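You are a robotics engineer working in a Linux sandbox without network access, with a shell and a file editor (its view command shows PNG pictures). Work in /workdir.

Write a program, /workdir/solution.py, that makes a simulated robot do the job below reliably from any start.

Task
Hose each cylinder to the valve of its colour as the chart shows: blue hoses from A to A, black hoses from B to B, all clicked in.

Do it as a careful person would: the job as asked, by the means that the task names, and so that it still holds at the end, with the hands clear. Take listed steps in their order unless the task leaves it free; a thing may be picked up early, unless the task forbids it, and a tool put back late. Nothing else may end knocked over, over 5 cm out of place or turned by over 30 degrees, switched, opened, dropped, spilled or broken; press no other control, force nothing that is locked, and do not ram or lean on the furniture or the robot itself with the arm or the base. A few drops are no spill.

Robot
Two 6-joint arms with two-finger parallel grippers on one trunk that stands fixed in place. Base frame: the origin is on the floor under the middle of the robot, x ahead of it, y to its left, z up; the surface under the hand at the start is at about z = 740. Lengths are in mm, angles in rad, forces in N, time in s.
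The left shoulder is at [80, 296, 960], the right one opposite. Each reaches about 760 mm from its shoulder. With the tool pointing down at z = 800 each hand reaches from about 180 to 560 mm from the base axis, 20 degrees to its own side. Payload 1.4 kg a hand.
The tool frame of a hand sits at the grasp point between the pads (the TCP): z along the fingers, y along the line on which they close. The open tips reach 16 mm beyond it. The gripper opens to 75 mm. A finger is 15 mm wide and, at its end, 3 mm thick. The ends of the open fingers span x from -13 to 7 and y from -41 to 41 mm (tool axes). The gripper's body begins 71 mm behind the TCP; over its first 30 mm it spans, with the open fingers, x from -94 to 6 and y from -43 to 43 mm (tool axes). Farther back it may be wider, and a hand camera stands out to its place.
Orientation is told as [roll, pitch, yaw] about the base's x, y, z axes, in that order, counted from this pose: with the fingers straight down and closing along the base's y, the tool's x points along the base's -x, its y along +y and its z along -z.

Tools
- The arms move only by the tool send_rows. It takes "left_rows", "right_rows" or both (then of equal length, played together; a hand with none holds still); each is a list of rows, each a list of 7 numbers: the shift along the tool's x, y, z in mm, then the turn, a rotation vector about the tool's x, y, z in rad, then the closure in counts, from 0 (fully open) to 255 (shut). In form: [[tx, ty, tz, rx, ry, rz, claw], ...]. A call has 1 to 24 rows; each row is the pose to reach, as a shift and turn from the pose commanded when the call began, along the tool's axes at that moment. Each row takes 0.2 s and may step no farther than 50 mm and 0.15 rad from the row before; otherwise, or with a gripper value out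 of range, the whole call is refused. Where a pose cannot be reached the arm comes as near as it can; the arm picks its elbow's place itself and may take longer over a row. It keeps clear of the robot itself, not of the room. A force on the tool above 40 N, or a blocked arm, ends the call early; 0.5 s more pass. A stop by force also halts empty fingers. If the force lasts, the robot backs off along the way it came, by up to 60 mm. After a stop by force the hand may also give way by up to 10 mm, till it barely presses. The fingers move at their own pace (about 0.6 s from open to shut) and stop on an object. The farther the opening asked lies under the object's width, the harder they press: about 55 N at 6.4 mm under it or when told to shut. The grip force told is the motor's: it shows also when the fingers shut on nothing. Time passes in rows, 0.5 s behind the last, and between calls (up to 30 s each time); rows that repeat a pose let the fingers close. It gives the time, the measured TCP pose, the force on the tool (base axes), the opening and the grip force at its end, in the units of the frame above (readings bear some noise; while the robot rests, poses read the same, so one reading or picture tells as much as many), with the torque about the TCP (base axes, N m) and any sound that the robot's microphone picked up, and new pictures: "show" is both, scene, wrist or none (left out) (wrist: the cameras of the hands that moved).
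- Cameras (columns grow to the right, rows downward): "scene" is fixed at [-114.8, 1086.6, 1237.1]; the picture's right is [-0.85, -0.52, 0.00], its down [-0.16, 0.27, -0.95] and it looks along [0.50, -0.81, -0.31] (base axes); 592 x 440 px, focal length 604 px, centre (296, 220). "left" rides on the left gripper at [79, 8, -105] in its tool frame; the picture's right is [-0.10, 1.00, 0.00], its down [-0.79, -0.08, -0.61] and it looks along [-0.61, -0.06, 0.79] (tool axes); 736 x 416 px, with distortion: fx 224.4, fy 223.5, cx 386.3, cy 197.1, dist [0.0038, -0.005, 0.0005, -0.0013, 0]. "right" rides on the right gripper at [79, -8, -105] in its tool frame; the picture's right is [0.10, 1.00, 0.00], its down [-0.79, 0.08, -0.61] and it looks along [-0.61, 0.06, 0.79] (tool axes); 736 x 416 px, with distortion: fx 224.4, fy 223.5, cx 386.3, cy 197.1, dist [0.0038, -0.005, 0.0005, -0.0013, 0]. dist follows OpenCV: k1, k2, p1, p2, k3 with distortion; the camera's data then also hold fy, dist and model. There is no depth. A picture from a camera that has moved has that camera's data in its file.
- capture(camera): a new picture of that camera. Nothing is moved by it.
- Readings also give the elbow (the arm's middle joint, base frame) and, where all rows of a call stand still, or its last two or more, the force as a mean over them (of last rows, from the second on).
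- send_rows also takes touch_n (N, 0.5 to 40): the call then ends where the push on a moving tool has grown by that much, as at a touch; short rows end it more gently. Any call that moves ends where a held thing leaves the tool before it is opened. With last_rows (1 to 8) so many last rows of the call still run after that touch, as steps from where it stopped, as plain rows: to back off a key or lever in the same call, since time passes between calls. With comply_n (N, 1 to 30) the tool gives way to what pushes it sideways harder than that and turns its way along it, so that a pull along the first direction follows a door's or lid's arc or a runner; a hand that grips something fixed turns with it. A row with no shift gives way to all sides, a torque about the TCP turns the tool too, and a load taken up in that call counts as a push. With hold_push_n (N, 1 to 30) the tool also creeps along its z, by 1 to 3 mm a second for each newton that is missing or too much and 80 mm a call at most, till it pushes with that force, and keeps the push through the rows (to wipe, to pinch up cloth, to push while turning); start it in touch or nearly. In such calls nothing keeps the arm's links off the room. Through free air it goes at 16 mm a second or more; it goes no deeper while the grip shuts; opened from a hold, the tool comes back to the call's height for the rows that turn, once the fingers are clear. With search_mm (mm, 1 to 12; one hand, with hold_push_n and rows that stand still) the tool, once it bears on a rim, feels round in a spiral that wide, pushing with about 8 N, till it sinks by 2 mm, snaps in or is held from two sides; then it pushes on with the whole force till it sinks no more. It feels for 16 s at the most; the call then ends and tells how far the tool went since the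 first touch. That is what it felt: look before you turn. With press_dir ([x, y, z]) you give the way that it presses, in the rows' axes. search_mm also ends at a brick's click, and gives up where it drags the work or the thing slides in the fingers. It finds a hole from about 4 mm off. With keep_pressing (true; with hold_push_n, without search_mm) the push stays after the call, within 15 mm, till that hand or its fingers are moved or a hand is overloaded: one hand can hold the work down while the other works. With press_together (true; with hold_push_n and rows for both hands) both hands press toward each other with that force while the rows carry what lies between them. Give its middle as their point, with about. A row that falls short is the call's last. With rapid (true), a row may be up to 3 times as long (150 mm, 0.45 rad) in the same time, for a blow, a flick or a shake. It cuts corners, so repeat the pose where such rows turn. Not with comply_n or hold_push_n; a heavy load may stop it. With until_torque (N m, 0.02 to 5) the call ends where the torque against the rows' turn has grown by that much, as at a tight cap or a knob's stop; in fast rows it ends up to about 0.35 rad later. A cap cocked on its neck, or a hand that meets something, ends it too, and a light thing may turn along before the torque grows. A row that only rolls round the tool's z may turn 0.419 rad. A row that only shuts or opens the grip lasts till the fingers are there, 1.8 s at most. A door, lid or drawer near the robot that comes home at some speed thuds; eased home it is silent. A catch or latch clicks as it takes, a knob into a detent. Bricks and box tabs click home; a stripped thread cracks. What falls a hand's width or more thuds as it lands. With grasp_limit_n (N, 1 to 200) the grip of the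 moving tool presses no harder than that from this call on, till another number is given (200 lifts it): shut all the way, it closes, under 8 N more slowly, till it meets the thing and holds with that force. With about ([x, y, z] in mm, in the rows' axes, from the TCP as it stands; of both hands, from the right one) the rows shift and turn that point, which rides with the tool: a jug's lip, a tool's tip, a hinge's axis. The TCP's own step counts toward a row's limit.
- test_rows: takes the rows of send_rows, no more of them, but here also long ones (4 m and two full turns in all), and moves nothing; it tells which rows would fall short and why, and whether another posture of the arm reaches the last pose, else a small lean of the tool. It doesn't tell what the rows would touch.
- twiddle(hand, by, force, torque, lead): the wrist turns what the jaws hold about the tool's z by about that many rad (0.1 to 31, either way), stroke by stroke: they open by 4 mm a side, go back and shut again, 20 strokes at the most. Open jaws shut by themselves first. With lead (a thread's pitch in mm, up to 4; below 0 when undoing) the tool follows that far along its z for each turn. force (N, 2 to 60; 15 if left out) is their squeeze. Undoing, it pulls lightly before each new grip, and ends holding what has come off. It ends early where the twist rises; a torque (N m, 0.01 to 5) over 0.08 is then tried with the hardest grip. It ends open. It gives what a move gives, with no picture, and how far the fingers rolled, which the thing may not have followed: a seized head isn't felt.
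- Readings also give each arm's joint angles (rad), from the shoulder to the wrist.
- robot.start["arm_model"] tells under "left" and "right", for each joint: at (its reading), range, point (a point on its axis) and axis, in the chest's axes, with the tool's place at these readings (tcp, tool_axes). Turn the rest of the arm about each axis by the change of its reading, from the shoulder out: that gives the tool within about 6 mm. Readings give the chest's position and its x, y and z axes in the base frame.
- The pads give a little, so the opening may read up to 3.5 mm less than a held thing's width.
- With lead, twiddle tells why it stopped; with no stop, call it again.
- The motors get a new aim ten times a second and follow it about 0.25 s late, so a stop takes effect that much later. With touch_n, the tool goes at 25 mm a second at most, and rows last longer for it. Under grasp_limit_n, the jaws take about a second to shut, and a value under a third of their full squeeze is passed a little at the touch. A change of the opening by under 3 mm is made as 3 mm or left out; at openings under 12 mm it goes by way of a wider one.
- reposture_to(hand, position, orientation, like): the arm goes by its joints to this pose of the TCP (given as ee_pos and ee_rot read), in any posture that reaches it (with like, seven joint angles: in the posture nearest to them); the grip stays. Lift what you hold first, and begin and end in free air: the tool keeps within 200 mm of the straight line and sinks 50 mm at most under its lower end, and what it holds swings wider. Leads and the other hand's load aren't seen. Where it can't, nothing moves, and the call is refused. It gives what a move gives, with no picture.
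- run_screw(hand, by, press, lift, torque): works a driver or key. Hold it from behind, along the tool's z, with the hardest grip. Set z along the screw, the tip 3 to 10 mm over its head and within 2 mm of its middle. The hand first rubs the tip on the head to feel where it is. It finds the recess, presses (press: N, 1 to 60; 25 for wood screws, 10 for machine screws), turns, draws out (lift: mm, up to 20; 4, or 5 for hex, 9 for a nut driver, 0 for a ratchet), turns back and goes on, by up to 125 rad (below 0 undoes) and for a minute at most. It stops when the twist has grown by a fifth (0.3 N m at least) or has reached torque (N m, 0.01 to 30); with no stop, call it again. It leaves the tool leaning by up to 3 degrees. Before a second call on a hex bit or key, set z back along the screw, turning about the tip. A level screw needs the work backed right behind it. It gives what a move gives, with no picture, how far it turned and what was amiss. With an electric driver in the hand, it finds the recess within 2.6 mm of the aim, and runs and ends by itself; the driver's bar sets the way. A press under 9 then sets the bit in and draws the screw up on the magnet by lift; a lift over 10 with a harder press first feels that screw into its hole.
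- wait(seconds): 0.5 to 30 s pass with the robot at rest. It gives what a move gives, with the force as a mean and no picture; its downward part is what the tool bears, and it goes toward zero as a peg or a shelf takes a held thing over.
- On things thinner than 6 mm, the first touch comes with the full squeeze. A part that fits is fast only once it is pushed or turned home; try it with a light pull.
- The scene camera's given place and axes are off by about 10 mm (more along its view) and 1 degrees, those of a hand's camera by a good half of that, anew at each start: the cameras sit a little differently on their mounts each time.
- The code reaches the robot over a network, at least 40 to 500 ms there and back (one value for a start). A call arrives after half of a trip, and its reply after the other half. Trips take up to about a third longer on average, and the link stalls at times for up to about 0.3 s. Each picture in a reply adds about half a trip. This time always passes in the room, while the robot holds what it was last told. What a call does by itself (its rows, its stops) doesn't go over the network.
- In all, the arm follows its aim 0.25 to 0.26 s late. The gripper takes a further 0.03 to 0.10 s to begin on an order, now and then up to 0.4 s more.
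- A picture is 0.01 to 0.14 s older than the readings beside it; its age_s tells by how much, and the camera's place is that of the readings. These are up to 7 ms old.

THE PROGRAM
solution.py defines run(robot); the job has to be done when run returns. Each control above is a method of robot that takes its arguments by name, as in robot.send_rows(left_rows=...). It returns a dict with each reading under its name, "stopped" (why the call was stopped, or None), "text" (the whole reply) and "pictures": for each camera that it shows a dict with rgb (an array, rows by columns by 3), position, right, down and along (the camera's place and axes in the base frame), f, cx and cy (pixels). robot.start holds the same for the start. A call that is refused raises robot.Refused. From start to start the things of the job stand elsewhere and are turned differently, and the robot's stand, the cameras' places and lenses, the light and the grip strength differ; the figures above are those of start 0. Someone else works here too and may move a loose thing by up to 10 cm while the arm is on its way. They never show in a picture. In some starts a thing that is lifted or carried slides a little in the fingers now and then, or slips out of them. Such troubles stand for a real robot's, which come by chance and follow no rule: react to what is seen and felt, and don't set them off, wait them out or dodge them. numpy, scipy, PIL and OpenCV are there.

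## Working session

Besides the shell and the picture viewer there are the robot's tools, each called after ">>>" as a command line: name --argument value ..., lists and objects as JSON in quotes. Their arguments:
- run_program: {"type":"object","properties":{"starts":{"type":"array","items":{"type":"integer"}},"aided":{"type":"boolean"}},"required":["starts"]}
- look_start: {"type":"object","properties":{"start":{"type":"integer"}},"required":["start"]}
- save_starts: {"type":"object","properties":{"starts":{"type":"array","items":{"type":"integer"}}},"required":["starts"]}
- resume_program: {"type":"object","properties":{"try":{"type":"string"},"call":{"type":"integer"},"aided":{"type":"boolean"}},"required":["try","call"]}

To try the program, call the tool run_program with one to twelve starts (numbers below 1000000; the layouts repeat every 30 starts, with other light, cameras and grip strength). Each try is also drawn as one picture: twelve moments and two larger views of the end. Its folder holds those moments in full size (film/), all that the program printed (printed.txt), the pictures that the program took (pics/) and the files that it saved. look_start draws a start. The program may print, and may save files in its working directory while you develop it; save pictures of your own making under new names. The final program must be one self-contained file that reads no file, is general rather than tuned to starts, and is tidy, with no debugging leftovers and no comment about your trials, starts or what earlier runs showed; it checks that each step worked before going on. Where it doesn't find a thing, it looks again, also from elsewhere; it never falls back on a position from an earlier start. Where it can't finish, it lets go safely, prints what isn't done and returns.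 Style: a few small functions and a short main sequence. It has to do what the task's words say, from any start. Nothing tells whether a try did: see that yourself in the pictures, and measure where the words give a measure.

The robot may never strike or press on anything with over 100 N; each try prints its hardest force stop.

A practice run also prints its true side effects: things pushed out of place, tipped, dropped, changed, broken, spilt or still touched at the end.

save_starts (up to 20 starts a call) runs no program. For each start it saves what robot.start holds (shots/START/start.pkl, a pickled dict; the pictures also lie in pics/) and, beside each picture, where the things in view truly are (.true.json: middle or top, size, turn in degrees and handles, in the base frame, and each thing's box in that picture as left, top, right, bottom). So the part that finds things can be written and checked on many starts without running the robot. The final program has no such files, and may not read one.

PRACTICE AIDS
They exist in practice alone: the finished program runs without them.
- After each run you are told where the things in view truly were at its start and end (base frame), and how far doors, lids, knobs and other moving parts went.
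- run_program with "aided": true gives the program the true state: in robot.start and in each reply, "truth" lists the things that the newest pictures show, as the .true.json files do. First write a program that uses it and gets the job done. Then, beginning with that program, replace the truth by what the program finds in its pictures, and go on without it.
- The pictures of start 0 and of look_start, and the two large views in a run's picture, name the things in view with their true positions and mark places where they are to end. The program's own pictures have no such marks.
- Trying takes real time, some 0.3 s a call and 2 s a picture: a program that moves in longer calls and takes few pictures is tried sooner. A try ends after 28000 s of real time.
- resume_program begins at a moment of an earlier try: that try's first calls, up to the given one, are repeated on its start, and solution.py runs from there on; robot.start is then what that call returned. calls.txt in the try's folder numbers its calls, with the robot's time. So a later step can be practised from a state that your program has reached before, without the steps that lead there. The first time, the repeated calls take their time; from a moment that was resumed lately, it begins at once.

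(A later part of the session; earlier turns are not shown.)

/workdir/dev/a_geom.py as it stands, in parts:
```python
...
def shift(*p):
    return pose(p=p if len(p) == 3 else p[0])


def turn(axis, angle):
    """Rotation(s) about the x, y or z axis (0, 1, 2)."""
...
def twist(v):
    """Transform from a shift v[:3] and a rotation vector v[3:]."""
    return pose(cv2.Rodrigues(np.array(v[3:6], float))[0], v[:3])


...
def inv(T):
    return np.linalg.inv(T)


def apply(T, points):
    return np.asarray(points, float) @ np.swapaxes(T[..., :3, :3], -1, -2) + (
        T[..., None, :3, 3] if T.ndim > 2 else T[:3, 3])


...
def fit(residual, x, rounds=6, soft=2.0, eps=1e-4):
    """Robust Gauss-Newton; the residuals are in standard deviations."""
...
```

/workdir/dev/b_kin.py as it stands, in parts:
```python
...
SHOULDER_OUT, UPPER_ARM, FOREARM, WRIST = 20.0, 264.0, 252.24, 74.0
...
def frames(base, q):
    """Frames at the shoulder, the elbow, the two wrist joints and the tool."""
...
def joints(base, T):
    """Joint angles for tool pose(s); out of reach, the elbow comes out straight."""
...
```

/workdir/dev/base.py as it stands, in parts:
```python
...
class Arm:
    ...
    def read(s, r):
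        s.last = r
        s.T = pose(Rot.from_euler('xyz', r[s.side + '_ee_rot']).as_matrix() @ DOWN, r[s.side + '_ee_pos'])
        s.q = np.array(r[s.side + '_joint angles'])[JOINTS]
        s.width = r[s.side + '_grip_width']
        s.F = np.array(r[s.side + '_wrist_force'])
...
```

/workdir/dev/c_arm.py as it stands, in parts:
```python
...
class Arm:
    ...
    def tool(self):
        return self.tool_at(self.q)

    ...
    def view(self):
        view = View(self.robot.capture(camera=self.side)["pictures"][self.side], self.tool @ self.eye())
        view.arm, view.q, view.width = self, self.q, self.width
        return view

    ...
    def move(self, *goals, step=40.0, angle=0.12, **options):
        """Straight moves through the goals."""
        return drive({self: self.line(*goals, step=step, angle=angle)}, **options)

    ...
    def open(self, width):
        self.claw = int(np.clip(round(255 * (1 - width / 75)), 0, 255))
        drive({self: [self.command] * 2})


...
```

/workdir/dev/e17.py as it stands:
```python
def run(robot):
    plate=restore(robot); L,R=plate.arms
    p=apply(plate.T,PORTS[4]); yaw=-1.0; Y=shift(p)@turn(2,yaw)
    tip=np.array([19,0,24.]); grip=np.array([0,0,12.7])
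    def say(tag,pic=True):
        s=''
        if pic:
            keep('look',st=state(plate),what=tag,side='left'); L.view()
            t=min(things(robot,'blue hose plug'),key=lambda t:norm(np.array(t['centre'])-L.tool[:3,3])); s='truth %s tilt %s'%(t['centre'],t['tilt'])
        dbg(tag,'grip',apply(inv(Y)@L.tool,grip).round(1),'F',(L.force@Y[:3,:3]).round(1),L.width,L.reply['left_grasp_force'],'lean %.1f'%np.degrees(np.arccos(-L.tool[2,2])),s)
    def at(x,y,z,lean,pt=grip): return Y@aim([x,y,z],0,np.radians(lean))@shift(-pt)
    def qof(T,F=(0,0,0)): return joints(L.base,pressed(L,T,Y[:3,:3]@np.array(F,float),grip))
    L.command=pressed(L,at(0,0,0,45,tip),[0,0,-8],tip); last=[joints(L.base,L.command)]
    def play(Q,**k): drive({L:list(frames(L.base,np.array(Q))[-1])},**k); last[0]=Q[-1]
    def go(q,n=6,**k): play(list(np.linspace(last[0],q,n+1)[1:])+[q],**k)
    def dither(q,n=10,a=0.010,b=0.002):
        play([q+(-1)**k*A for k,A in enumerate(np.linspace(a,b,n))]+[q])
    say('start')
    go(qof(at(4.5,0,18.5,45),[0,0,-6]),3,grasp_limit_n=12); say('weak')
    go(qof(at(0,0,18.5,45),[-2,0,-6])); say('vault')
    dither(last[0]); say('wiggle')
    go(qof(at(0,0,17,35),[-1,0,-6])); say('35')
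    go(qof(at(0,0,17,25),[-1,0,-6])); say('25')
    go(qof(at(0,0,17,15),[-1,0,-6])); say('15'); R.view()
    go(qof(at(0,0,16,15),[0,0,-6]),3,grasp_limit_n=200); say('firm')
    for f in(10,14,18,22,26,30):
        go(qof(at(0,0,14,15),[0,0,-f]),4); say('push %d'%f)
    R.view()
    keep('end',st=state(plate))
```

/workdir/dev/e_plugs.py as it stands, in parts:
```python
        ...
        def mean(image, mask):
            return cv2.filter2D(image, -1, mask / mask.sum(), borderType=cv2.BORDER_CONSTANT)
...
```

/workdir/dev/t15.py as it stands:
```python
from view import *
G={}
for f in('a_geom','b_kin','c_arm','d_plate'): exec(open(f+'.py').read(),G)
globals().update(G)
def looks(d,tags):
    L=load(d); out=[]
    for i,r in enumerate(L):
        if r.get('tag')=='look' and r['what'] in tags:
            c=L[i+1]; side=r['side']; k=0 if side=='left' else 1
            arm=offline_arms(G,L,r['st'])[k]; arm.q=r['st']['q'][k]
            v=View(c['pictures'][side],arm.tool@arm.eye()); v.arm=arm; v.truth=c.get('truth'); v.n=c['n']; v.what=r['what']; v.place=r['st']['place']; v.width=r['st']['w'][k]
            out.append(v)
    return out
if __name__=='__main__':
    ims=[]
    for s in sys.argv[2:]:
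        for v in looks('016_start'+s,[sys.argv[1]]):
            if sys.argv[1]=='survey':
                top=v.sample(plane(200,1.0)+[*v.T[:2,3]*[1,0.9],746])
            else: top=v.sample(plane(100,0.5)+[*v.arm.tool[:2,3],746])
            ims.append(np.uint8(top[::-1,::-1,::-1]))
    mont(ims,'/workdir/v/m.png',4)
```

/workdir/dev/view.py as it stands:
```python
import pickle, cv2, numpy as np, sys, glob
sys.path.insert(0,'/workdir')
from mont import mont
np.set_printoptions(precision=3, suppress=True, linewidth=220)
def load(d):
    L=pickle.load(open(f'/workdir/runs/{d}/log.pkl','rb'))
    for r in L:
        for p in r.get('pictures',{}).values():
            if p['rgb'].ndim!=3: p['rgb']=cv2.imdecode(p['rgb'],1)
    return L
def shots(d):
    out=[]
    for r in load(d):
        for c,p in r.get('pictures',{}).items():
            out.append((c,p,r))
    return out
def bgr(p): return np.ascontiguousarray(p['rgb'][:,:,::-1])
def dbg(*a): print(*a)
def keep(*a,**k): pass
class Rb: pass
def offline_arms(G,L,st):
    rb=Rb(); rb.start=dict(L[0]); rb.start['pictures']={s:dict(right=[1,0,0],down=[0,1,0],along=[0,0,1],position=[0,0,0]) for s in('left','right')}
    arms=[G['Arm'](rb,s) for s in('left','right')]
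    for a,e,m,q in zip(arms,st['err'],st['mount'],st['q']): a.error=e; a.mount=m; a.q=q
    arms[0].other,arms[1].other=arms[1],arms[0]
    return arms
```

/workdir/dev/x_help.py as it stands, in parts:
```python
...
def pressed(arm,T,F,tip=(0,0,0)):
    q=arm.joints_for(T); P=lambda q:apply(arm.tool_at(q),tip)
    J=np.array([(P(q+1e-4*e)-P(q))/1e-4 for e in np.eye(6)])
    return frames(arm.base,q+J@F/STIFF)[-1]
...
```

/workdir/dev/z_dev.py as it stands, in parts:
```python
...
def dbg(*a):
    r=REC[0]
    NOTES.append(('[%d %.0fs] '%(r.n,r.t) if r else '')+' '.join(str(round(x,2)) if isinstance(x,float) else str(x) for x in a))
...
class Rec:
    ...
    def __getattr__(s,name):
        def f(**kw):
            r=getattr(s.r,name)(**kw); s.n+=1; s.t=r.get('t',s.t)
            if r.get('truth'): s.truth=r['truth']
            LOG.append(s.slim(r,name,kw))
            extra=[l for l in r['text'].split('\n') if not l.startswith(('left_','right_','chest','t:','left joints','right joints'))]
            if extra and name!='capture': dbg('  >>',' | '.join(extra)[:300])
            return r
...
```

View /workdir/v/m.png

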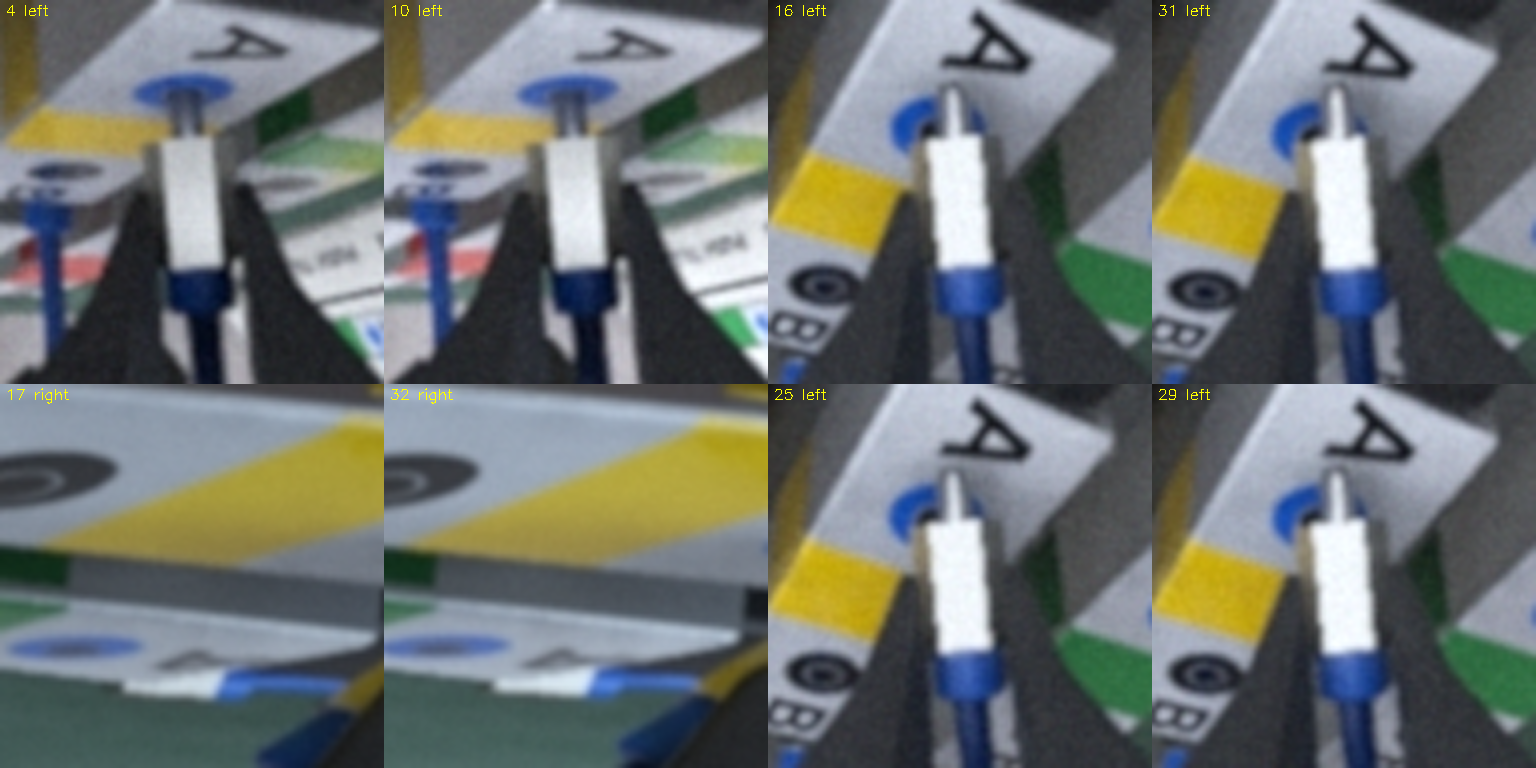

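```bash
cd /workdir/dev; python3 - <<'E'
s=open('e17.py').read()
s=s[:s.index("    say('start')")]+'''    def qt(z,lean,F): return joints(L.base,pressed(L,at(-1,0,z,lean,tip),Y[:3,:3]@np.array(F,float),tip))
    for lean in(50,55,59):
        go(qt(-3,lean,[0,0,-5]),4); dither(last[0],6); say('lean')
    for f in(8,11,14,17,20,24,28):
        go(qt(-6,59,[0,0,-f]),4); say('push %d'%f)
        if L.reply.get('sound') or 'click' in L.reply['text']: dbg(L.reply.keys()); break
    go(qt(-9,59,[0,0,0]),6); say('zero')
    for f in(4,8):
        go(qt(-9,59,[0,0,f]),4); say('pull %d'%f)
    go(qt(-9,59,[0,0,0]),6); say('zero')
    for g in(14,8,4):
        go(qt(-9,59,[0,0,0]),3,grasp_limit_n=g)
        go(qof(at(-1,0,12.5,45))); say('pivot %d'%g)
        go(qt(-9,59,[0,0,0])); say('back')
    L.open(26); say('open'); L.move(L.tool@shift(15,0,-60),step=15); say('away'); robot.capture(camera='scene'); R.view()
'''
open('e18.py','w').write(s)
E
./build.sh a_geom.py b_kin.py c_arm.py d_plate.py e_plugs.py x_help.py x_state.py e18.py
```

```text
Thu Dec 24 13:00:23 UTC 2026
```

>>> resume_program --try "021_start39" --call 104 --aided true

```text
start 39: the program ran to its end; ended at 184 s after 23 calls; force stops 0; side effects: air blue hose0 a is still touched; air blue hose0 is still touched; picture: runs/023_start39/film.png
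truly, at the start (base frame, mm): blue air hose middle [323.0, 293.0, 744.0]; blue hose plug middle [280.0, 200.0, 746.0], turned -7.0 degrees; blue hose plug middle [342.0, 192.0, 746.0], turned -7.0 degrees; blue air hose middle [495.0, 290.0, 744.0]; blue hose plug middle [467.0, 191.0, 746.0], turned 1.0 degrees; blue hose plug middle [529.0, 192.0, 746.0], turned 1.0 degrees; blue air hose middle [619.0, 297.0, 744.0]; blue hose plug middle [609.0, 195.0, 746.0], turned 12.0 degrees; blue hose plug middle [670.0, 207.0, 746.0], turned 12.0 degrees; black air hose middle [390.0, -435.0, 744.0]; black hose plug middle [363.0, -335.0, 746.0], turned -3.0 degrees; black hose plug middle [425.0, -338.0, 746.0], turned -3.0 degrees; black air hose middle [469.0, -355.0, 744.0]; black hose plug middle [439.0, -256.0, 746.0], turned 0.0 degrees; black hose plug middle [501.0, -257.0, 746.0], turned 0.0 degrees; black air hose middle [632.0, -377.0, 744.0]
truly, at the end (base frame, mm): blue air hose middle [521.0, 28.0, 867.0]; blue hose plug middle [500.0, 95.0, 787.0], turned -147.0 degrees; blue hose plug middle [508.0, 7.0, 765.0], turned -116.0 degrees; blue air hose middle [495.0, 290.0, 744.0]; blue hose plug middle [467.0, 191.0, 746.0], turned 1.0 degrees; blue hose plug middle [529.0, 192.0, 746.0], turned 1.0 degrees; blue air hose middle [619.0, 297.0, 744.0]; blue hose plug middle [609.0, 195.0, 746.0], turned 12.0 degrees; blue hose plug middle [670.0, 207.0, 746.0], turned 12.0 degrees; black air hose middle [390.0, -435.0, 744.0]; black hose plug middle [363.0, -335.0, 746.0], turned -3.0 degrees; black hose plug middle [425.0, -338.0, 746.0], turned -3.0 degrees; black air hose middle [469.0, -355.0, 744.0]; black hose plug middle [439.0, -256.0, 746.0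], turned 0.0 degrees; black hose plug middle [501.0, -257.0, 746.0], turned 0.0 degrees; black air hose middle [632.0, -377.0, 744.0]
ttr(s.r,name)(**kw); s.n+=1; s.t=r.get('t',s.t)
           ~~~~~~~~~~~~^^
Refused: row 1 steps farther than a row can; nothing moved
```

```bash
cd /workdir/dev; cat ../runs/023_start39/notes.txt
```

```text
[6 166s] lean grip [ 2.2  1.1 19.1] F [ 0.3 -2.1  5. ] 13.5 58.1 lean 50.3 truth [502.0, 92.0, 794.0] tilt 10
[9 170s] lean grip [ 1.1  0.3 19.2] F [-0.2 -0.8  5.8] 13.5 57.7 lean 55.1 truth [501.0, 93.0, 794.0] tilt 5
[12 174s] lean grip [-0.9  0.3 19. ] F [-1.1 -0.2  6.3] 13.5 58.4 lean 59.1 truth [500.0, 95.0, 794.0] tilt 1
[14 176s] push 8 grip [-1.1 -0.2 17.6] F [-0.9 -0.4  9.6] 13.5 57.9 lean 59.0 truth [500.0, 95.0, 794.0] tilt 1
[16 178s] push 11 grip [-2.  -0.6 14.9] F [ 0.3  0.1 10.9] 13.5 58.1 lean 58.6 truth [500.0, 95.0, 793.0] tilt 1
[18 180s] push 14 grip [-2.6 -1.5 13.2] F [-0.7 -1.1 12.8] 13.5 58.1 lean 58.4 truth [500.0, 95.0, 792.0] tilt 1
[20 182s] push 17 grip [-3.7 -1.3 11.3] F [-0.7  0.1 16.7] 13.5 58.4 lean 58.3 truth [500.0, 95.0, 792.0] tilt 1
[21 184s]   >> heard: snap | stops so far: 1 | stopped in row 5 (left hand): the arm was blocked; the commanded pose is now the measured one
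[22 184s] push 20 grip [-0.2 -0.3 13.6] F [ 0.5 -0.4 -1.2] 13.5 58.3 lean 59.4 truth [500.0, 95.0, 787.0] tilt 1
Traceback (most recent call last):
  File "solution.py", line 657, in run
    try: _run(REC[0])
         ~~~~^^^^^^^^
  File "solution.py", line 615, in run
    go(qt(-6,59,[0,0,-f]),4); say('push %d'%f)
    ~~^^^^^^^^^^^^^^^^^^^^^^
  File "solution.py", line 608, in go
    def go(q,n=6,**k): play(list(np.linspace(last[0],q,n+1)[1:])+[q],**k)
                       ~~~~^^^^^^^^^^^^^^^^^^^^^^^^^^^^^^^^^^^^^^^^^^^^^^
  File "solution.py", line 607, in play
    def play(Q,**k): drive({L:list(frames(L.base,np.array(Q))[-1])},**k); last[0]=Q[-1]
                     ~~~~~^^^^^^^^^^^^^^^^^^^^^^^^^^^^^^^^^^^^^^^^^^^^^^
  File "solution.py", line 288, in drive
    reply = next(iter(plan)).robot.send_rows(**rows, **options)
  File "solution.py", line 647, in f
    r=getattr(s.r,name)(**kw); s.n+=1; s.t=r.get('t',s.t)
Refused: row 1 steps farther than a row can; nothing moved

cpu 0
```

```bash
cd /workdir/dev; python3 - <<'E'
s=open('e17.py').read()
s=s[:s.index("    say('start')")]+'''    def qt(z,lean,F): return joints(L.base,pressed(L,at(-1,0,z,lean,tip),Y[:3,:3]@np.array(F,float),tip))
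    for lean in(45,48,51,54):
        go(qt(-3,lean,[0,0,-8]),4); 
        for f in(12,16,19,22,25,28):
            go(qt(-5,lean,[0,0,-f]),4); r=L.reply; say('push %d'%f,f>18)
            if r['stopped'] or 'heard' in r['text']: last[0]=joints(L.base,L.command); break
        if 'heard' in r['text']: break
    dbg({k:v for k,v in r.items() if k not in('truth','pictures') and not k.startswith(('left','right','chest'))})
    T=L.tool
    def qT(T,F): return joints(L.base,pressed(L,T,np.array(F,float),tip))
    go(qT(T,[0,0,0]),8); say('zero')
    for f in(4,8):
        go(qT(T,[0,0,f]),4); say('pull %d'%f)
    go(qT(T,[0,0,0]),6); say('zero')
    L.open(26); say('open'); L.move(L.tool@shift(15,0,-60),step=15); say('away'); robot.capture(camera='scene'); R.view()
'''
open('e18.py','w').write(s)
E
./build.sh a_geom.py b_kin.py c_arm.py d_plate.py e_plugs.py x_help.py x_state.py e18.py
```

```text
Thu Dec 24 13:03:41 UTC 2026
```

>>> resume_program --try "021_start39" --call 104 --aided true

```text
start 39: the program ran to its end; ended at 206 s after 39 calls; force stops 0; side effects: air blue hose0 is still touched; picture: runs/024_start39/film.png
truly, at the start (base frame, mm): blue air hose middle [323.0, 293.0, 744.0]; blue hose plug middle [280.0, 200.0, 746.0], turned -7.0 degrees; blue hose plug middle [342.0, 192.0, 746.0], turned -7.0 degrees; blue air hose middle [495.0, 290.0, 744.0]; blue hose plug middle [467.0, 191.0, 746.0], turned 1.0 degrees; blue hose plug middle [529.0, 192.0, 746.0], turned 1.0 degrees; blue air hose middle [619.0, 297.0, 744.0]; blue hose plug middle [609.0, 195.0, 746.0], turned 12.0 degrees; blue hose plug middle [670.0, 207.0, 746.0], turned 12.0 degrees; black air hose middle [390.0, -435.0, 744.0]; black hose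 plug middle [363.0, -335.0, 746.0], turned -3.0 degrees; black hose plug middle [425.0, -338.0, 746.0], turned -3.0 degrees; black air hose middle [469.0, -355.0, 744.0]; black hose plug middle [439.0, -256.0, 746.0], turned 0.0 degrees; black hose plug middle [501.0, -257.0, 746.0], turned 0.0 degrees; black air hose middle [632.0, -377.0, 744.0]
truly, at the end (base frame, mm): blue air hose middle [520.0, 26.0, 871.0]; blue hose plug middle [501.0, 93.0, 794.0], turned -147.0 degrees; blue hose plug middle [508.0, 7.0, 765.0], turned -117.0 degrees; blue air hose middle [495.0, 290.0, 744.0]; blue hose plug middle [467.0, 191.0, 746.0], turned 1.0 degrees; blue hose plug middle [529.0, 192.0, 746.0], turned 1.0 degrees; blue air hose middle [619.0, 297.0, 744.0]; blue hose plug middle [609.0, 195.0, 746.0], turned 12.0 degrees; blue hose plug middle [670.0, 207.0, 746.0], turned 12.0 degrees; black air hose middle [390.0, -435.0, 744.0]; black hose plug middle [363.0, -335.0, 746.0], turned -3.0 degrees; black hose plug middle [425.0, -338.0, 746.0], turned -3.0 degrees; black air hose middle [469.0, -355.0, 744.0]; black hose plug middle [439.0, -256.0, 746.0], turned 0.0 degrees; black hose plug middle [501.0, -257.0, 746.0], turned 0.0 degrees; black air hose middle [632.0, -377.0, 744.0]
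```

```bash
cd /workdir/dev; cut -c1-400 ../runs/024_start39/notes.txt
```

```text
[5 166s] push 12 grip [ 4.5 -1.4 16.4] F [-1.8 -0.4 14.1] 13.5 57.6 lean 44.7 
[6 168s] push 16 grip [ 1.9 -1.  14.7] F [-1.  -0.8 16.8] 13.5 58.3 lean 44.3 
[8 169s] push 19 grip [ 1.8 -1.9 13.8] F [-0.2 -0.6 18.5] 13.5 58.1 lean 44.3 truth [503.0, 91.0, 794.0] tilt 15
[10 171s] push 22 grip [-0.2 -3.5 11.1] F [-0.7  0.2 21.7] 13.5 57.4 lean 43.8 truth [503.0, 91.0, 794.0] tilt 15
[11 174s]   >> stops so far: 1 | stopped in row 5 (left hand): the arm was blocked; the commanded pose is now the measured one
[12 174s] push 25 grip [ 6.  -0.6 19.5] F [-2.9 -0.9  5.1] 13.5 57.7 lean 45.9 truth [503.0, 91.0, 794.0] tilt 15
[13 175s]   >> stops so far: 1
[14 177s]   >> stops so far: 1
[14 177s] push 12 grip [ 1.1 -0.6 15.2] F [ 1.3  0.1 13. ] 13.5 58.1 lean 47.3 
[15 179s]   >> stops so far: 1
[15 179s] push 16 grip [-0.1 -0.3 13.8] F [-0.2 -0.3 17.3] 13.5 58.7 lean 47.1 
[16 181s]   >> stops so far: 2 | stopped in row 5 (left hand): the arm was blocked; the commanded pose is now the measured one
[17 181s] push 19 grip [ 5.  -0.1 20.4] F [-2.3  0.7  4.1] 13.5 58.4 lean 48.7 truth [502.0, 92.0, 794.0] tilt 12
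[18 183s]   >> stops so far: 2
[19 184s]   >> stops so far: 2
[19 184s] push 12 grip [-0.1 -0.5 15. ] F [-0.2 -0.6 13.1] 13.5 57.7 lean 50.6 
[20 186s]   >> stops so far: 2
[20 186s] push 16 grip [-1.1 -0.9 13.7] F [ 1.  -0.6 17.2] 13.5 57.4 lean 50.3 
[21 188s]   >> stops so far: 3 | stopped in row 5 (left hand): the arm was blocked; the commanded pose is now the measured one
[22 188s] push 19 grip [ 3.4 -0.4 19.3] F [-1.8 -1.   3.2] 13.5 57.5 lean 51.7 truth [502.0, 93.0, 793.0] tilt 9
[23 190s]   >> stops so far: 3
[24 192s]   >> stops so far: 3
[24 192s] push 12 grip [-1.3 -0.  14.6] F [-0.4 -1.5 12.9] 13.5 57.9 lean 53.2 
[25 194s]   >> stops so far: 4 | stopped in row 5 (left hand): the arm was blocked; the commanded pose is now the measured one
[25 194s] push 16 grip [ 2.   0.5 19.4] F [-1.6  0.3  2.2] 13.5 57.8 lean 54.3 
[25 194s] {'stopped': 'stopped in row 5 (left hand): the arm was blocked; the commanded pose is now the measured one', 'text': "t: 193.7\nleft_ee_pos: [495.5, 102.5, 809.6]\nleft_ee_rot: [-0.004, -0.986, -1.045]\nleft_wrist_force: [-0.6, 1.5, 2.2]\nleft_torque: [0.05, 0.05, -0.03]\nleft_grip_width: 13.5\nleft_grasp_force: 57.8\nleft_joint angles: [0.255, 0.604, 0.0, 2.053, -0.33, 0.934, -0.51]\nle
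[26 196s]   >> stops so far: 4
[27 196s] zero grip [ 1.9  0.7 19.2] F [-0.1 -0.2  1.9] 13.5 58.0 lean 54.3 truth [501.0, 93.0, 793.0] tilt 7
[28 198s]   >> stops so far: 4
[29 198s] pull 4 grip [ 2.5  1.1 20.7] F [-1.4 -2.  -1.4] 13.5 58.4 lean 54.6 truth [501.0, 93.0, 793.0] tilt 6
[30 200s]   >> stops so far: 4
[31 200s] pull 8 grip [ 3.7  0.7 22.1] F [-3.1 -1.7 -4. ] 13.5 58.2 lean 54.8 truth [501.0, 93.0, 794.0] tilt 6
[32 202s]   >> stops so far: 4
[33 202s] zero grip [ 2.   0.8 19.7] F [-0.8  0.2  2.5] 13.5 57.5 lean 54.4 truth [501.0, 93.0, 794.0] tilt 7
[34 204s]   >> stops so far: 4
[35 204s] open grip [ 1.2  1.3 19. ] F [-0.1  0.1 -0.1] 25.4 0.1 lean 54.2 truth [501.0, 93.0, 794.0] tilt 8
[36 206s]   >> stops so far: 4
[37 206s] away grip [-59.8  -1.   35.1] F [ 1.8  0.8 -0.5] 25.4 0.0 lean 52.4 truth [467.0, 191.0, 746.0] tilt 90
cpu 1
```

```bash
cd /workdir/dev; sed -i "s/if not l.startswith(('left_','right_','chest','t:',/if not l.startswith(('left_','right_','chest','t:','stops so far',/" z_dev.py; python3 - <<'E'
s=open('e17.py').read()
s=s[:s.index("    say('start')")]+'''    def qt(z,lean,F): return joints(L.base,pressed(L,at(-1,0,z,lean,tip),Y[:3,:3]@np.array(F,float),tip))
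    def seq(items,tag):
        play([qt(-5,l,[0,0,-f]) for l,f in items]); r=L.reply; say(tag)
        if r['stopped']: last[0]=joints(L.base,L.command)
        return 'heard' in r['text']
    for lean,top in((50,30),(53,26),(55,26),(56.5,26),(58,26),(60,26)):
        go(qt(-3,lean,[0,0,-8]),5); dither(last[0],6)
        if seq([(lean,f) for f in np.r_[np.linspace(10,top,7),np.linspace(top,8,5)[1:]]],'pulse %d'%top): break
    T=L.tool
    def qT(T,F): return joints(L.base,pressed(L,T,np.array(F,float),tip))
    go(qT(T,[0,0,0]),8); say('zero'); T=L.tool
    for f in(5,10,14):
        go(qT(T,[0,0,f]),4); say('pull %d'%f)
    go(qT(T,[0,0,0]),6); say('zero')
    L.open(26); say('open'); L.move(L.tool@shift(15,0,-60),step=15); say('away'); robot.capture(camera='scene'); R.view()
'''
open('e18.py','w').write(s)
E
./build.sh a_geom.py b_kin.py c_arm.py d_plate.py e_plugs.py x_help.py x_state.py e18.py
```

```text
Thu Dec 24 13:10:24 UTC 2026
```

>>> resume_program --try "021_start39" --call 104 --aided true

```text
start 39: the program ran to its end; ended at 200 s after 28 calls; force stops 0; side effects: air blue hose0 a is still touched; air blue hose0 is still touched; picture: runs/025_start39/film.png
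truly, at the start (base frame, mm): blue air hose middle [323.0, 293.0, 744.0]; blue hose plug middle [280.0, 200.0, 746.0], turned -7.0 degrees; blue hose plug middle [342.0, 192.0, 746.0], turned -7.0 degrees; blue air hose middle [495.0, 290.0, 744.0]; blue hose plug middle [467.0, 191.0, 746.0], turned 1.0 degrees; blue hose plug middle [529.0, 192.0, 746.0], turned 1.0 degrees; blue air hose middle [619.0, 297.0, 744.0]; blue hose plug middle [609.0, 195.0, 746.0], turned 12.0 degrees; blue hose plug middle [670.0, 207.0, 746.0], turned 12.0 degrees; black air hose middle [390.0, -435.0, 744.0]; black hose plug middle [363.0, -335.0, 746.0], turned -3.0 degrees; black hose plug middle [425.0, -338.0, 746.0], turned -3.0 degrees; black air hose middle [469.0, -355.0, 744.0]; black hose plug middle [439.0, -256.0, 746.0], turned 0.0 degrees; black hose plug middle [501.0, -257.0, 746.0], turned 0.0 degrees; black air hose middle [632.0, -377.0, 744.0]
truly, at the end (base frame, mm): blue air hose middle [521.0, 28.0, 868.0]; blue hose plug middle [501.0, 94.0, 789.0], turned -147.0 degrees; blue hose plug middle [508.0, 7.0, 765.0], turned -116.0 degrees; blue air hose middle [495.0, 290.0, 744.0]; blue hose plug middle [467.0, 191.0, 746.0], turned 1.0 degrees; blue hose plug middle [529.0, 192.0, 746.0], turned 1.0 degrees; blue air hose middle [619.0, 297.0, 744.0]; blue hose plug middle [609.0, 195.0, 746.0], turned 12.0 degrees; blue hose plug middle [670.0, 207.0, 746.0], turned 12.0 degrees; black air hose middle [390.0, -435.0, 744.0]; black hose plug middle [363.0, -335.0, 746.0], turned -3.0 degrees; black hose plug middle [425.0, -338.0, 746.0], turned -3.0 degrees; black air hose middle [469.0, -355.0, 744.0]; black hose plug middle [439.0, -256.0, 746.0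], turned 0.0 degrees; black hose plug middle [501.0, -257.0, 746.0], turned 0.0 degrees; black air hose middle [632.0, -377.0, 744.0]
ttr(s.r,name)(**kw); s.n+=1; s.t=r.get('t',s.t)
           ~~~~~~~~~~~~^^
Refused: row 1 steps farther than a row can; nothing moved
```

```bash
cd /workdir/dev; cut -c1-300 ../runs/025_start39/notes.txt
```

```text
[7 170s] pulse 30 grip [ 2.7 -1.1 17.1] F [-0.  -1.3  5.9] 13.5 58.3 lean 49.9 truth [502.0, 92.0, 793.0] tilt 10
[11 176s] pulse 26 grip [ 0.4  0.9 16.5] F [-0.1  0.1  7.3] 13.5 58.4 lean 52.8 truth [501.0, 93.0, 792.0] tilt 7
[15 183s] pulse 26 grip [ 0.3  0.  15.5] F [-1.8 -0.9  8.1] 13.5 58.6 lean 55.0 truth [501.0, 94.0, 792.0] tilt 5
[18 190s]   >> heard: snap
[19 190s] pulse 26 grip [-1.   1.  12.4] F [1.  0.7 4.5] 13.5 57.8 lean 56.1 truth [501.0, 94.0, 788.0] tilt 4
[21 193s] zero grip [ 0.7  0.8 14.3] F [ 0.1 -1.1 -0.2] 13.5 57.9 lean 56.6 truth [501.0, 94.0, 788.0] tilt 4
[23 195s] pull 5 grip [ 1.   1.4 15.7] F [ 1.  -0.9 -4.8] 13.5 57.5 lean 57.0 truth [501.0, 94.0, 788.0] tilt 4
[25 197s] pull 10 grip [ 3.2  0.2 17.4] F [-0.3  1.4 -9.3] 13.5 58.7 lean 57.2 truth [501.0, 94.0, 788.0] tilt 4
[26 199s]   >> stopped in row 5 (left hand): the arm was blocked; the commanded pose is now the measured one
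[27 199s] pull 14 grip [ 1.   0.3 15.7] F [-0.2 -0.2  0.2] 13.5 58.1 lean 57.1 truth [501.0, 94.0, 789.0] tilt 3
Traceback (most recent call last):
  File "solution.py", line 657, in run
    try: _run(REC[0])
         ~~~~^^^^^^^^
  File "solution.py", line 624, in run
    go(qT(T,[0,0,0]),6); say('zero')
    ~~^^^^^^^^^^^^^^^^^
  File "solution.py", line 608, in go
    def go(q,n=6,**k): play(list(np.linspace(last[0],q,n+1)[1:])+[q],**k)
                       ~~~~^^^^^^^^^^^^^^^^^^^^^^^^^^^^^^^^^^^^^^^^^^^^^^
  File "solution.py", line 607, in play
    def play(Q,**k): drive({L:list(frames(L.base,np.array(Q))[-1])},**k); last[0]=Q[-1]
                     ~~~~~^^^^^^^^^^^^^^^^^^^^^^^^^^^^^^^^^^^^^^^^^^^^^^
  File "solution.py", line 288, in drive
    reply = next(iter(plan)).robot.send_rows(**rows, **options)
  File "solution.py", line 647, in f
    r=getattr(s.r,name)(**kw); s.n+=1; s.t=r.get('t',s.t)
Refused: row 1 steps farther than a row can; nothing moved

cpu 0
```

```bash
cd /workdir/dev; cat > t18.py <<'E'
from t15 import *
def sightings(d):
    L=load(d); S=[]; lastq={}; dirn={}
    for r in L:
        if r.get('call')=='send_rows':
            for s in('left','right'):
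                if s+'_rows' in r['kw']:
                    q=np.array(r[s+'_joint angles'])
                    if s in lastq: dirn[s]=np.sign(q[0]-lastq[s][0])*(-1 if s=='left' else 1)
                    lastq[s]=q
        if r.get('tag')=='sight': S.append(dict(r,dir=dirn.get(r['side'],0)))
        if r.get('tag')=='cal': st=r['st']; break
    return S,st
def grav(base,q):
    sh,el,wr,ha,T=frames(base,q); c=apply(T,[[-40,0,-105]])[...,0,:]
    tau=lambda p,a,c:np.cross(c-p,[0,0,-1.])[...,None,:].__matmul__(a[...,:,None])[...,0,0]/100
    j5=(wr@shift(0,0,-WRIST))
    return np.stack([0*q[...,0],tau(sh[...,:3,3],sh[...,:3,1],c),tau(el[...,:3,3],el[...,:3,1],c),tau(wr[...,:3,3],wr[...,:3,1],c),tau(j5[...,:3,3],j5[...,:3,0],c),tau(ha[...,:3,3],ha[...,:3,2],c)],-1)
D=[sightings('016_start%d'%s) for s in(32,36,39,43,47,57)]
for S,st in D:
    for s in S: s['g']=grav(s['base'],s['q'])
def feats(s):
    g=s['g']; F=np.zeros((10,6)); F[0,0]=s['dir']
    for k in(1,2,3,4,5): F[k,k]=g[k]
    for k in(3,4,5): F[3+k,k]=np.tanh(g[k]/0.05)
    return F
spread = np.r_[0.02, 0.015, 0.02, 0.04, 0.03, 0.05, 4, 4, 4, 0.01, 0.01, 0.01]
def solve(S,st,use,show=False):
    def res(x):
        out=[[(x[2]-778)/0.5],x[28:]/0.02]; R=[]
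        for k,side in enumerate(('left','right')):
            e=x[4+12*k:16+12*k]; m=[s for s in S if s['side']==side]; c=np.zeros(10); c[use]=x[28:]
            q=np.array([s['q']+c@feats(s) for s in m])
            seen=shift(x[:3])@turn(2,x[3])@np.array([s['T'] for s in m])
            Dd=inv(seen)@frames(m[0]['base'],q+e[:6])[-1]@twist(e[6:])@m[0]['mount']
            out+=[e/spread]; R.append(np.c_[Dd[:,:3,3]/0.8,Dd[:,[2,0,1],[1,2,0]]/0.0035])
        res.R=np.concatenate(R); return np.concatenate(out+[res.R.ravel()])
    x=fit(res,np.r_[st['place'],st['err'][0],st['err'][1],np.zeros(len(use))]); res(x)
    return x,np.sqrt((res.R[:,:3]**2).mean())*0.8,np.sqrt((res.R[:,3:]**2).mean())*3.5
if __name__=='__main__':
  for use in([],[0],[6,7,8],[1,2,3,4],[0,1,2,3,4,5,6,7,8]):
    print(use)
    for S,st in D:
        x,a,b=solve(S,st,use); print('  %.2f mm %.1f mrad'%(a,b),(x[28:]*1000).round(1),x[:3].round(1),x[10:13].round(1),x[22:25].round(1))
E
python3 t18.py
```

```text
[]
  0.43 mm 2.8 mrad [] [396.9 -19.4 778. ] [-11.   -0.4  13.5] [11.7  0.3 -3.4]
  0.75 mm 3.4 mrad [] [459.6  15.7 777.7] [ 6.2  3.3 -4.2] [ 5.6  1.2 -5.1]
  0.60 mm 3.3 mrad [] [498.8 -18.3 777.7] [ 2.7 -1.5 -2.5] [ 4.9  3.2 -2.7]
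  0.65 mm 3.6 mrad [] [492.5  18.4 777.9] [ 1.7 -3.5 -7.5] [ 1.6  4.7 -8.4]
  1.00 mm 3.5 mrad [] [489.3  28.3 778.3] [-2.2 -0.7 -5.3] [-2.3  0.9 -0.3]
  0.54 mm 3.5 mrad [] [444.3 -21.  777.6] [-7.9 -1.7 -0. ] [4.8 1.6 4.7]
[0]
  0.41 mm 2.6 mrad [-1.7] [397.2 -19.4 778. ] [-11.   -0.4  13.4] [11.7  0.3 -3.3]
  0.72 mm 3.3 mrad [-1.7] [460.2  16.  777.8] [ 6.3  3.3 -4.4] [ 5.5  1.2 -5.5]
  0.52 mm 3.2 mrad [-1.9] [499.5 -18.1 777.8] [ 2.8 -1.4 -2.9] [ 4.9  3.  -3.1]
  0.60 mm 3.5 mrad [-1.6] [493.1  18.6 778. ] [ 1.7 -3.4 -7.8] [ 1.4  4.7 -8.9]
  1.03 mm 3.5 mrad [-1.5] [489.8  28.  778.3] [-2.2 -0.8 -5.3] [-2.3  0.6 -0.3]
  0.50 mm 3.5 mrad [-1.4] [444.8 -20.9 777.7] [-7.8 -1.6 -0.1] [4.8 1.6 4.4]
[6, 7, 8]
  0.42 mm 2.3 mrad [4.  0.  3.7] [397.  -19.5 777.9] [-10.7  -0.   13.8] [11.9  0.1 -3.1]
  0.73 mm 3.0 mrad [ 3.2 -0.4 -8.2] [459.6  15.6 777.7] [ 6.3  3.2 -3.9] [ 5.7  1.  -5. ]
  0.56 mm 2.9 mrad [ 3.6 -1.2  1.7] [498.7 -18.2 777.7] [ 2.9 -1.3 -2.3] [ 5.   2.9 -2.5]
  0.62 mm 2.8 mrad [ 4.2 -0.9 26.1] [492.7  18.  777.9] [ 1.9 -3.5 -7. ] [ 1.9  4.2 -8.3]
  0.99 mm 2.9 mrad [4.7 0.  8.7] [489.3  28.5 778.2] [-2.2 -0.2 -5. ] [-1.9  0.3  0. ]
  0.55 mm 3.0 mrad [ 4.2 -0.8  0.6] [444.4 -21.1 777.7] [-7.7 -1.4  0.2] [5.  1.4 4.8]
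[1, 2, 3, 4]
  0.41 mm 2.3 mrad [1.7 1.  6.  4. ] [396.9 -19.6 778.1] [-11.   -0.2  14.1] [11.5  0.  -2.7]
  0.67 mm 3.0 mrad [1.9 2.1 6.7 5.3] [459.7  15.9 777.9] [ 5.9  3.5 -3.5] [ 5.3  0.6 -4.6]
  0.49 mm 2.8 mrad [ 1.6  0.5  7.6 -1.9] [498.6 -18.3 778. ] [ 2.6 -1.4 -2. ] [ 4.6  2.8 -2.2]
  0.64 mm 2.9 mrad [ 1.4  0.2  8.6 -0.4] [492.7  18.5 778. ] [ 1.9 -3.5 -6.8] [ 1.6  4.3 -7.9]
  0.97 mm 3.1 mrad [0.6 2.9 3.6 1.2] [489.6  28.4 778.3] [-2.5 -0.3 -4.8] [-2.4  0.7  0.2]
  0.50 mm 2.8 mrad [1.3 1.9 7.2 2. ] [444.5 -21.1 777.9] [-8.2 -1.3  0.5] [4.5 1.2 5.2]
[0, 1, 2, 3, 4, 5, 6, 7, 8]
  0.36 mm 1.7 mrad [-1.9  1.4  2.   1.7 -3.   0.1  2.7  1.4  1.2] [397.2 -19.6 778.1] [-11.   -0.   13.9] [11.4 -0.1 -2.7]
  0.66 mm 2.9 mrad [-1.3  1.4  2.5  2.7  6.2 -0.1  1.8 -0.4 -2.4] [460.1  15.9 777.9] [ 6.   3.5 -3.8] [ 5.3  0.7 -5.1]
  0.45 mm 2.6 mrad [-1.7  1.1  1.5  4.5 -3.4  0.1  1.5  1.5  2.7] [499.4 -18.1 777.9] [ 2.7 -1.3 -2.4] [ 4.6  2.6 -2.5]
  0.56 mm 2.6 mrad [-1.6  0.8  1.1  3.5  1.1  0.9  2.4 -0.3 27.1] [493.3  18.3 778. ] [ 1.8 -3.4 -7. ] [ 1.6  4.2 -8.7]
  0.97 mm 2.8 mrad [-1.5 -0.4  3.5 -4.1 -4.8  0.3  5.   1.2  6.8] [489.9  28.1 778.1] [-2.5 -0.1 -5.1] [-2.1  0.1 -0.1]
  0.48 mm 2.7 mrad [-1.3  1.   1.9  5.3  2.5 -0.   1.5 -0.  -0.2] [444.9 -21.  777.9] [-8.1 -1.3  0.4] [4.6 1.1 5. ]
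```

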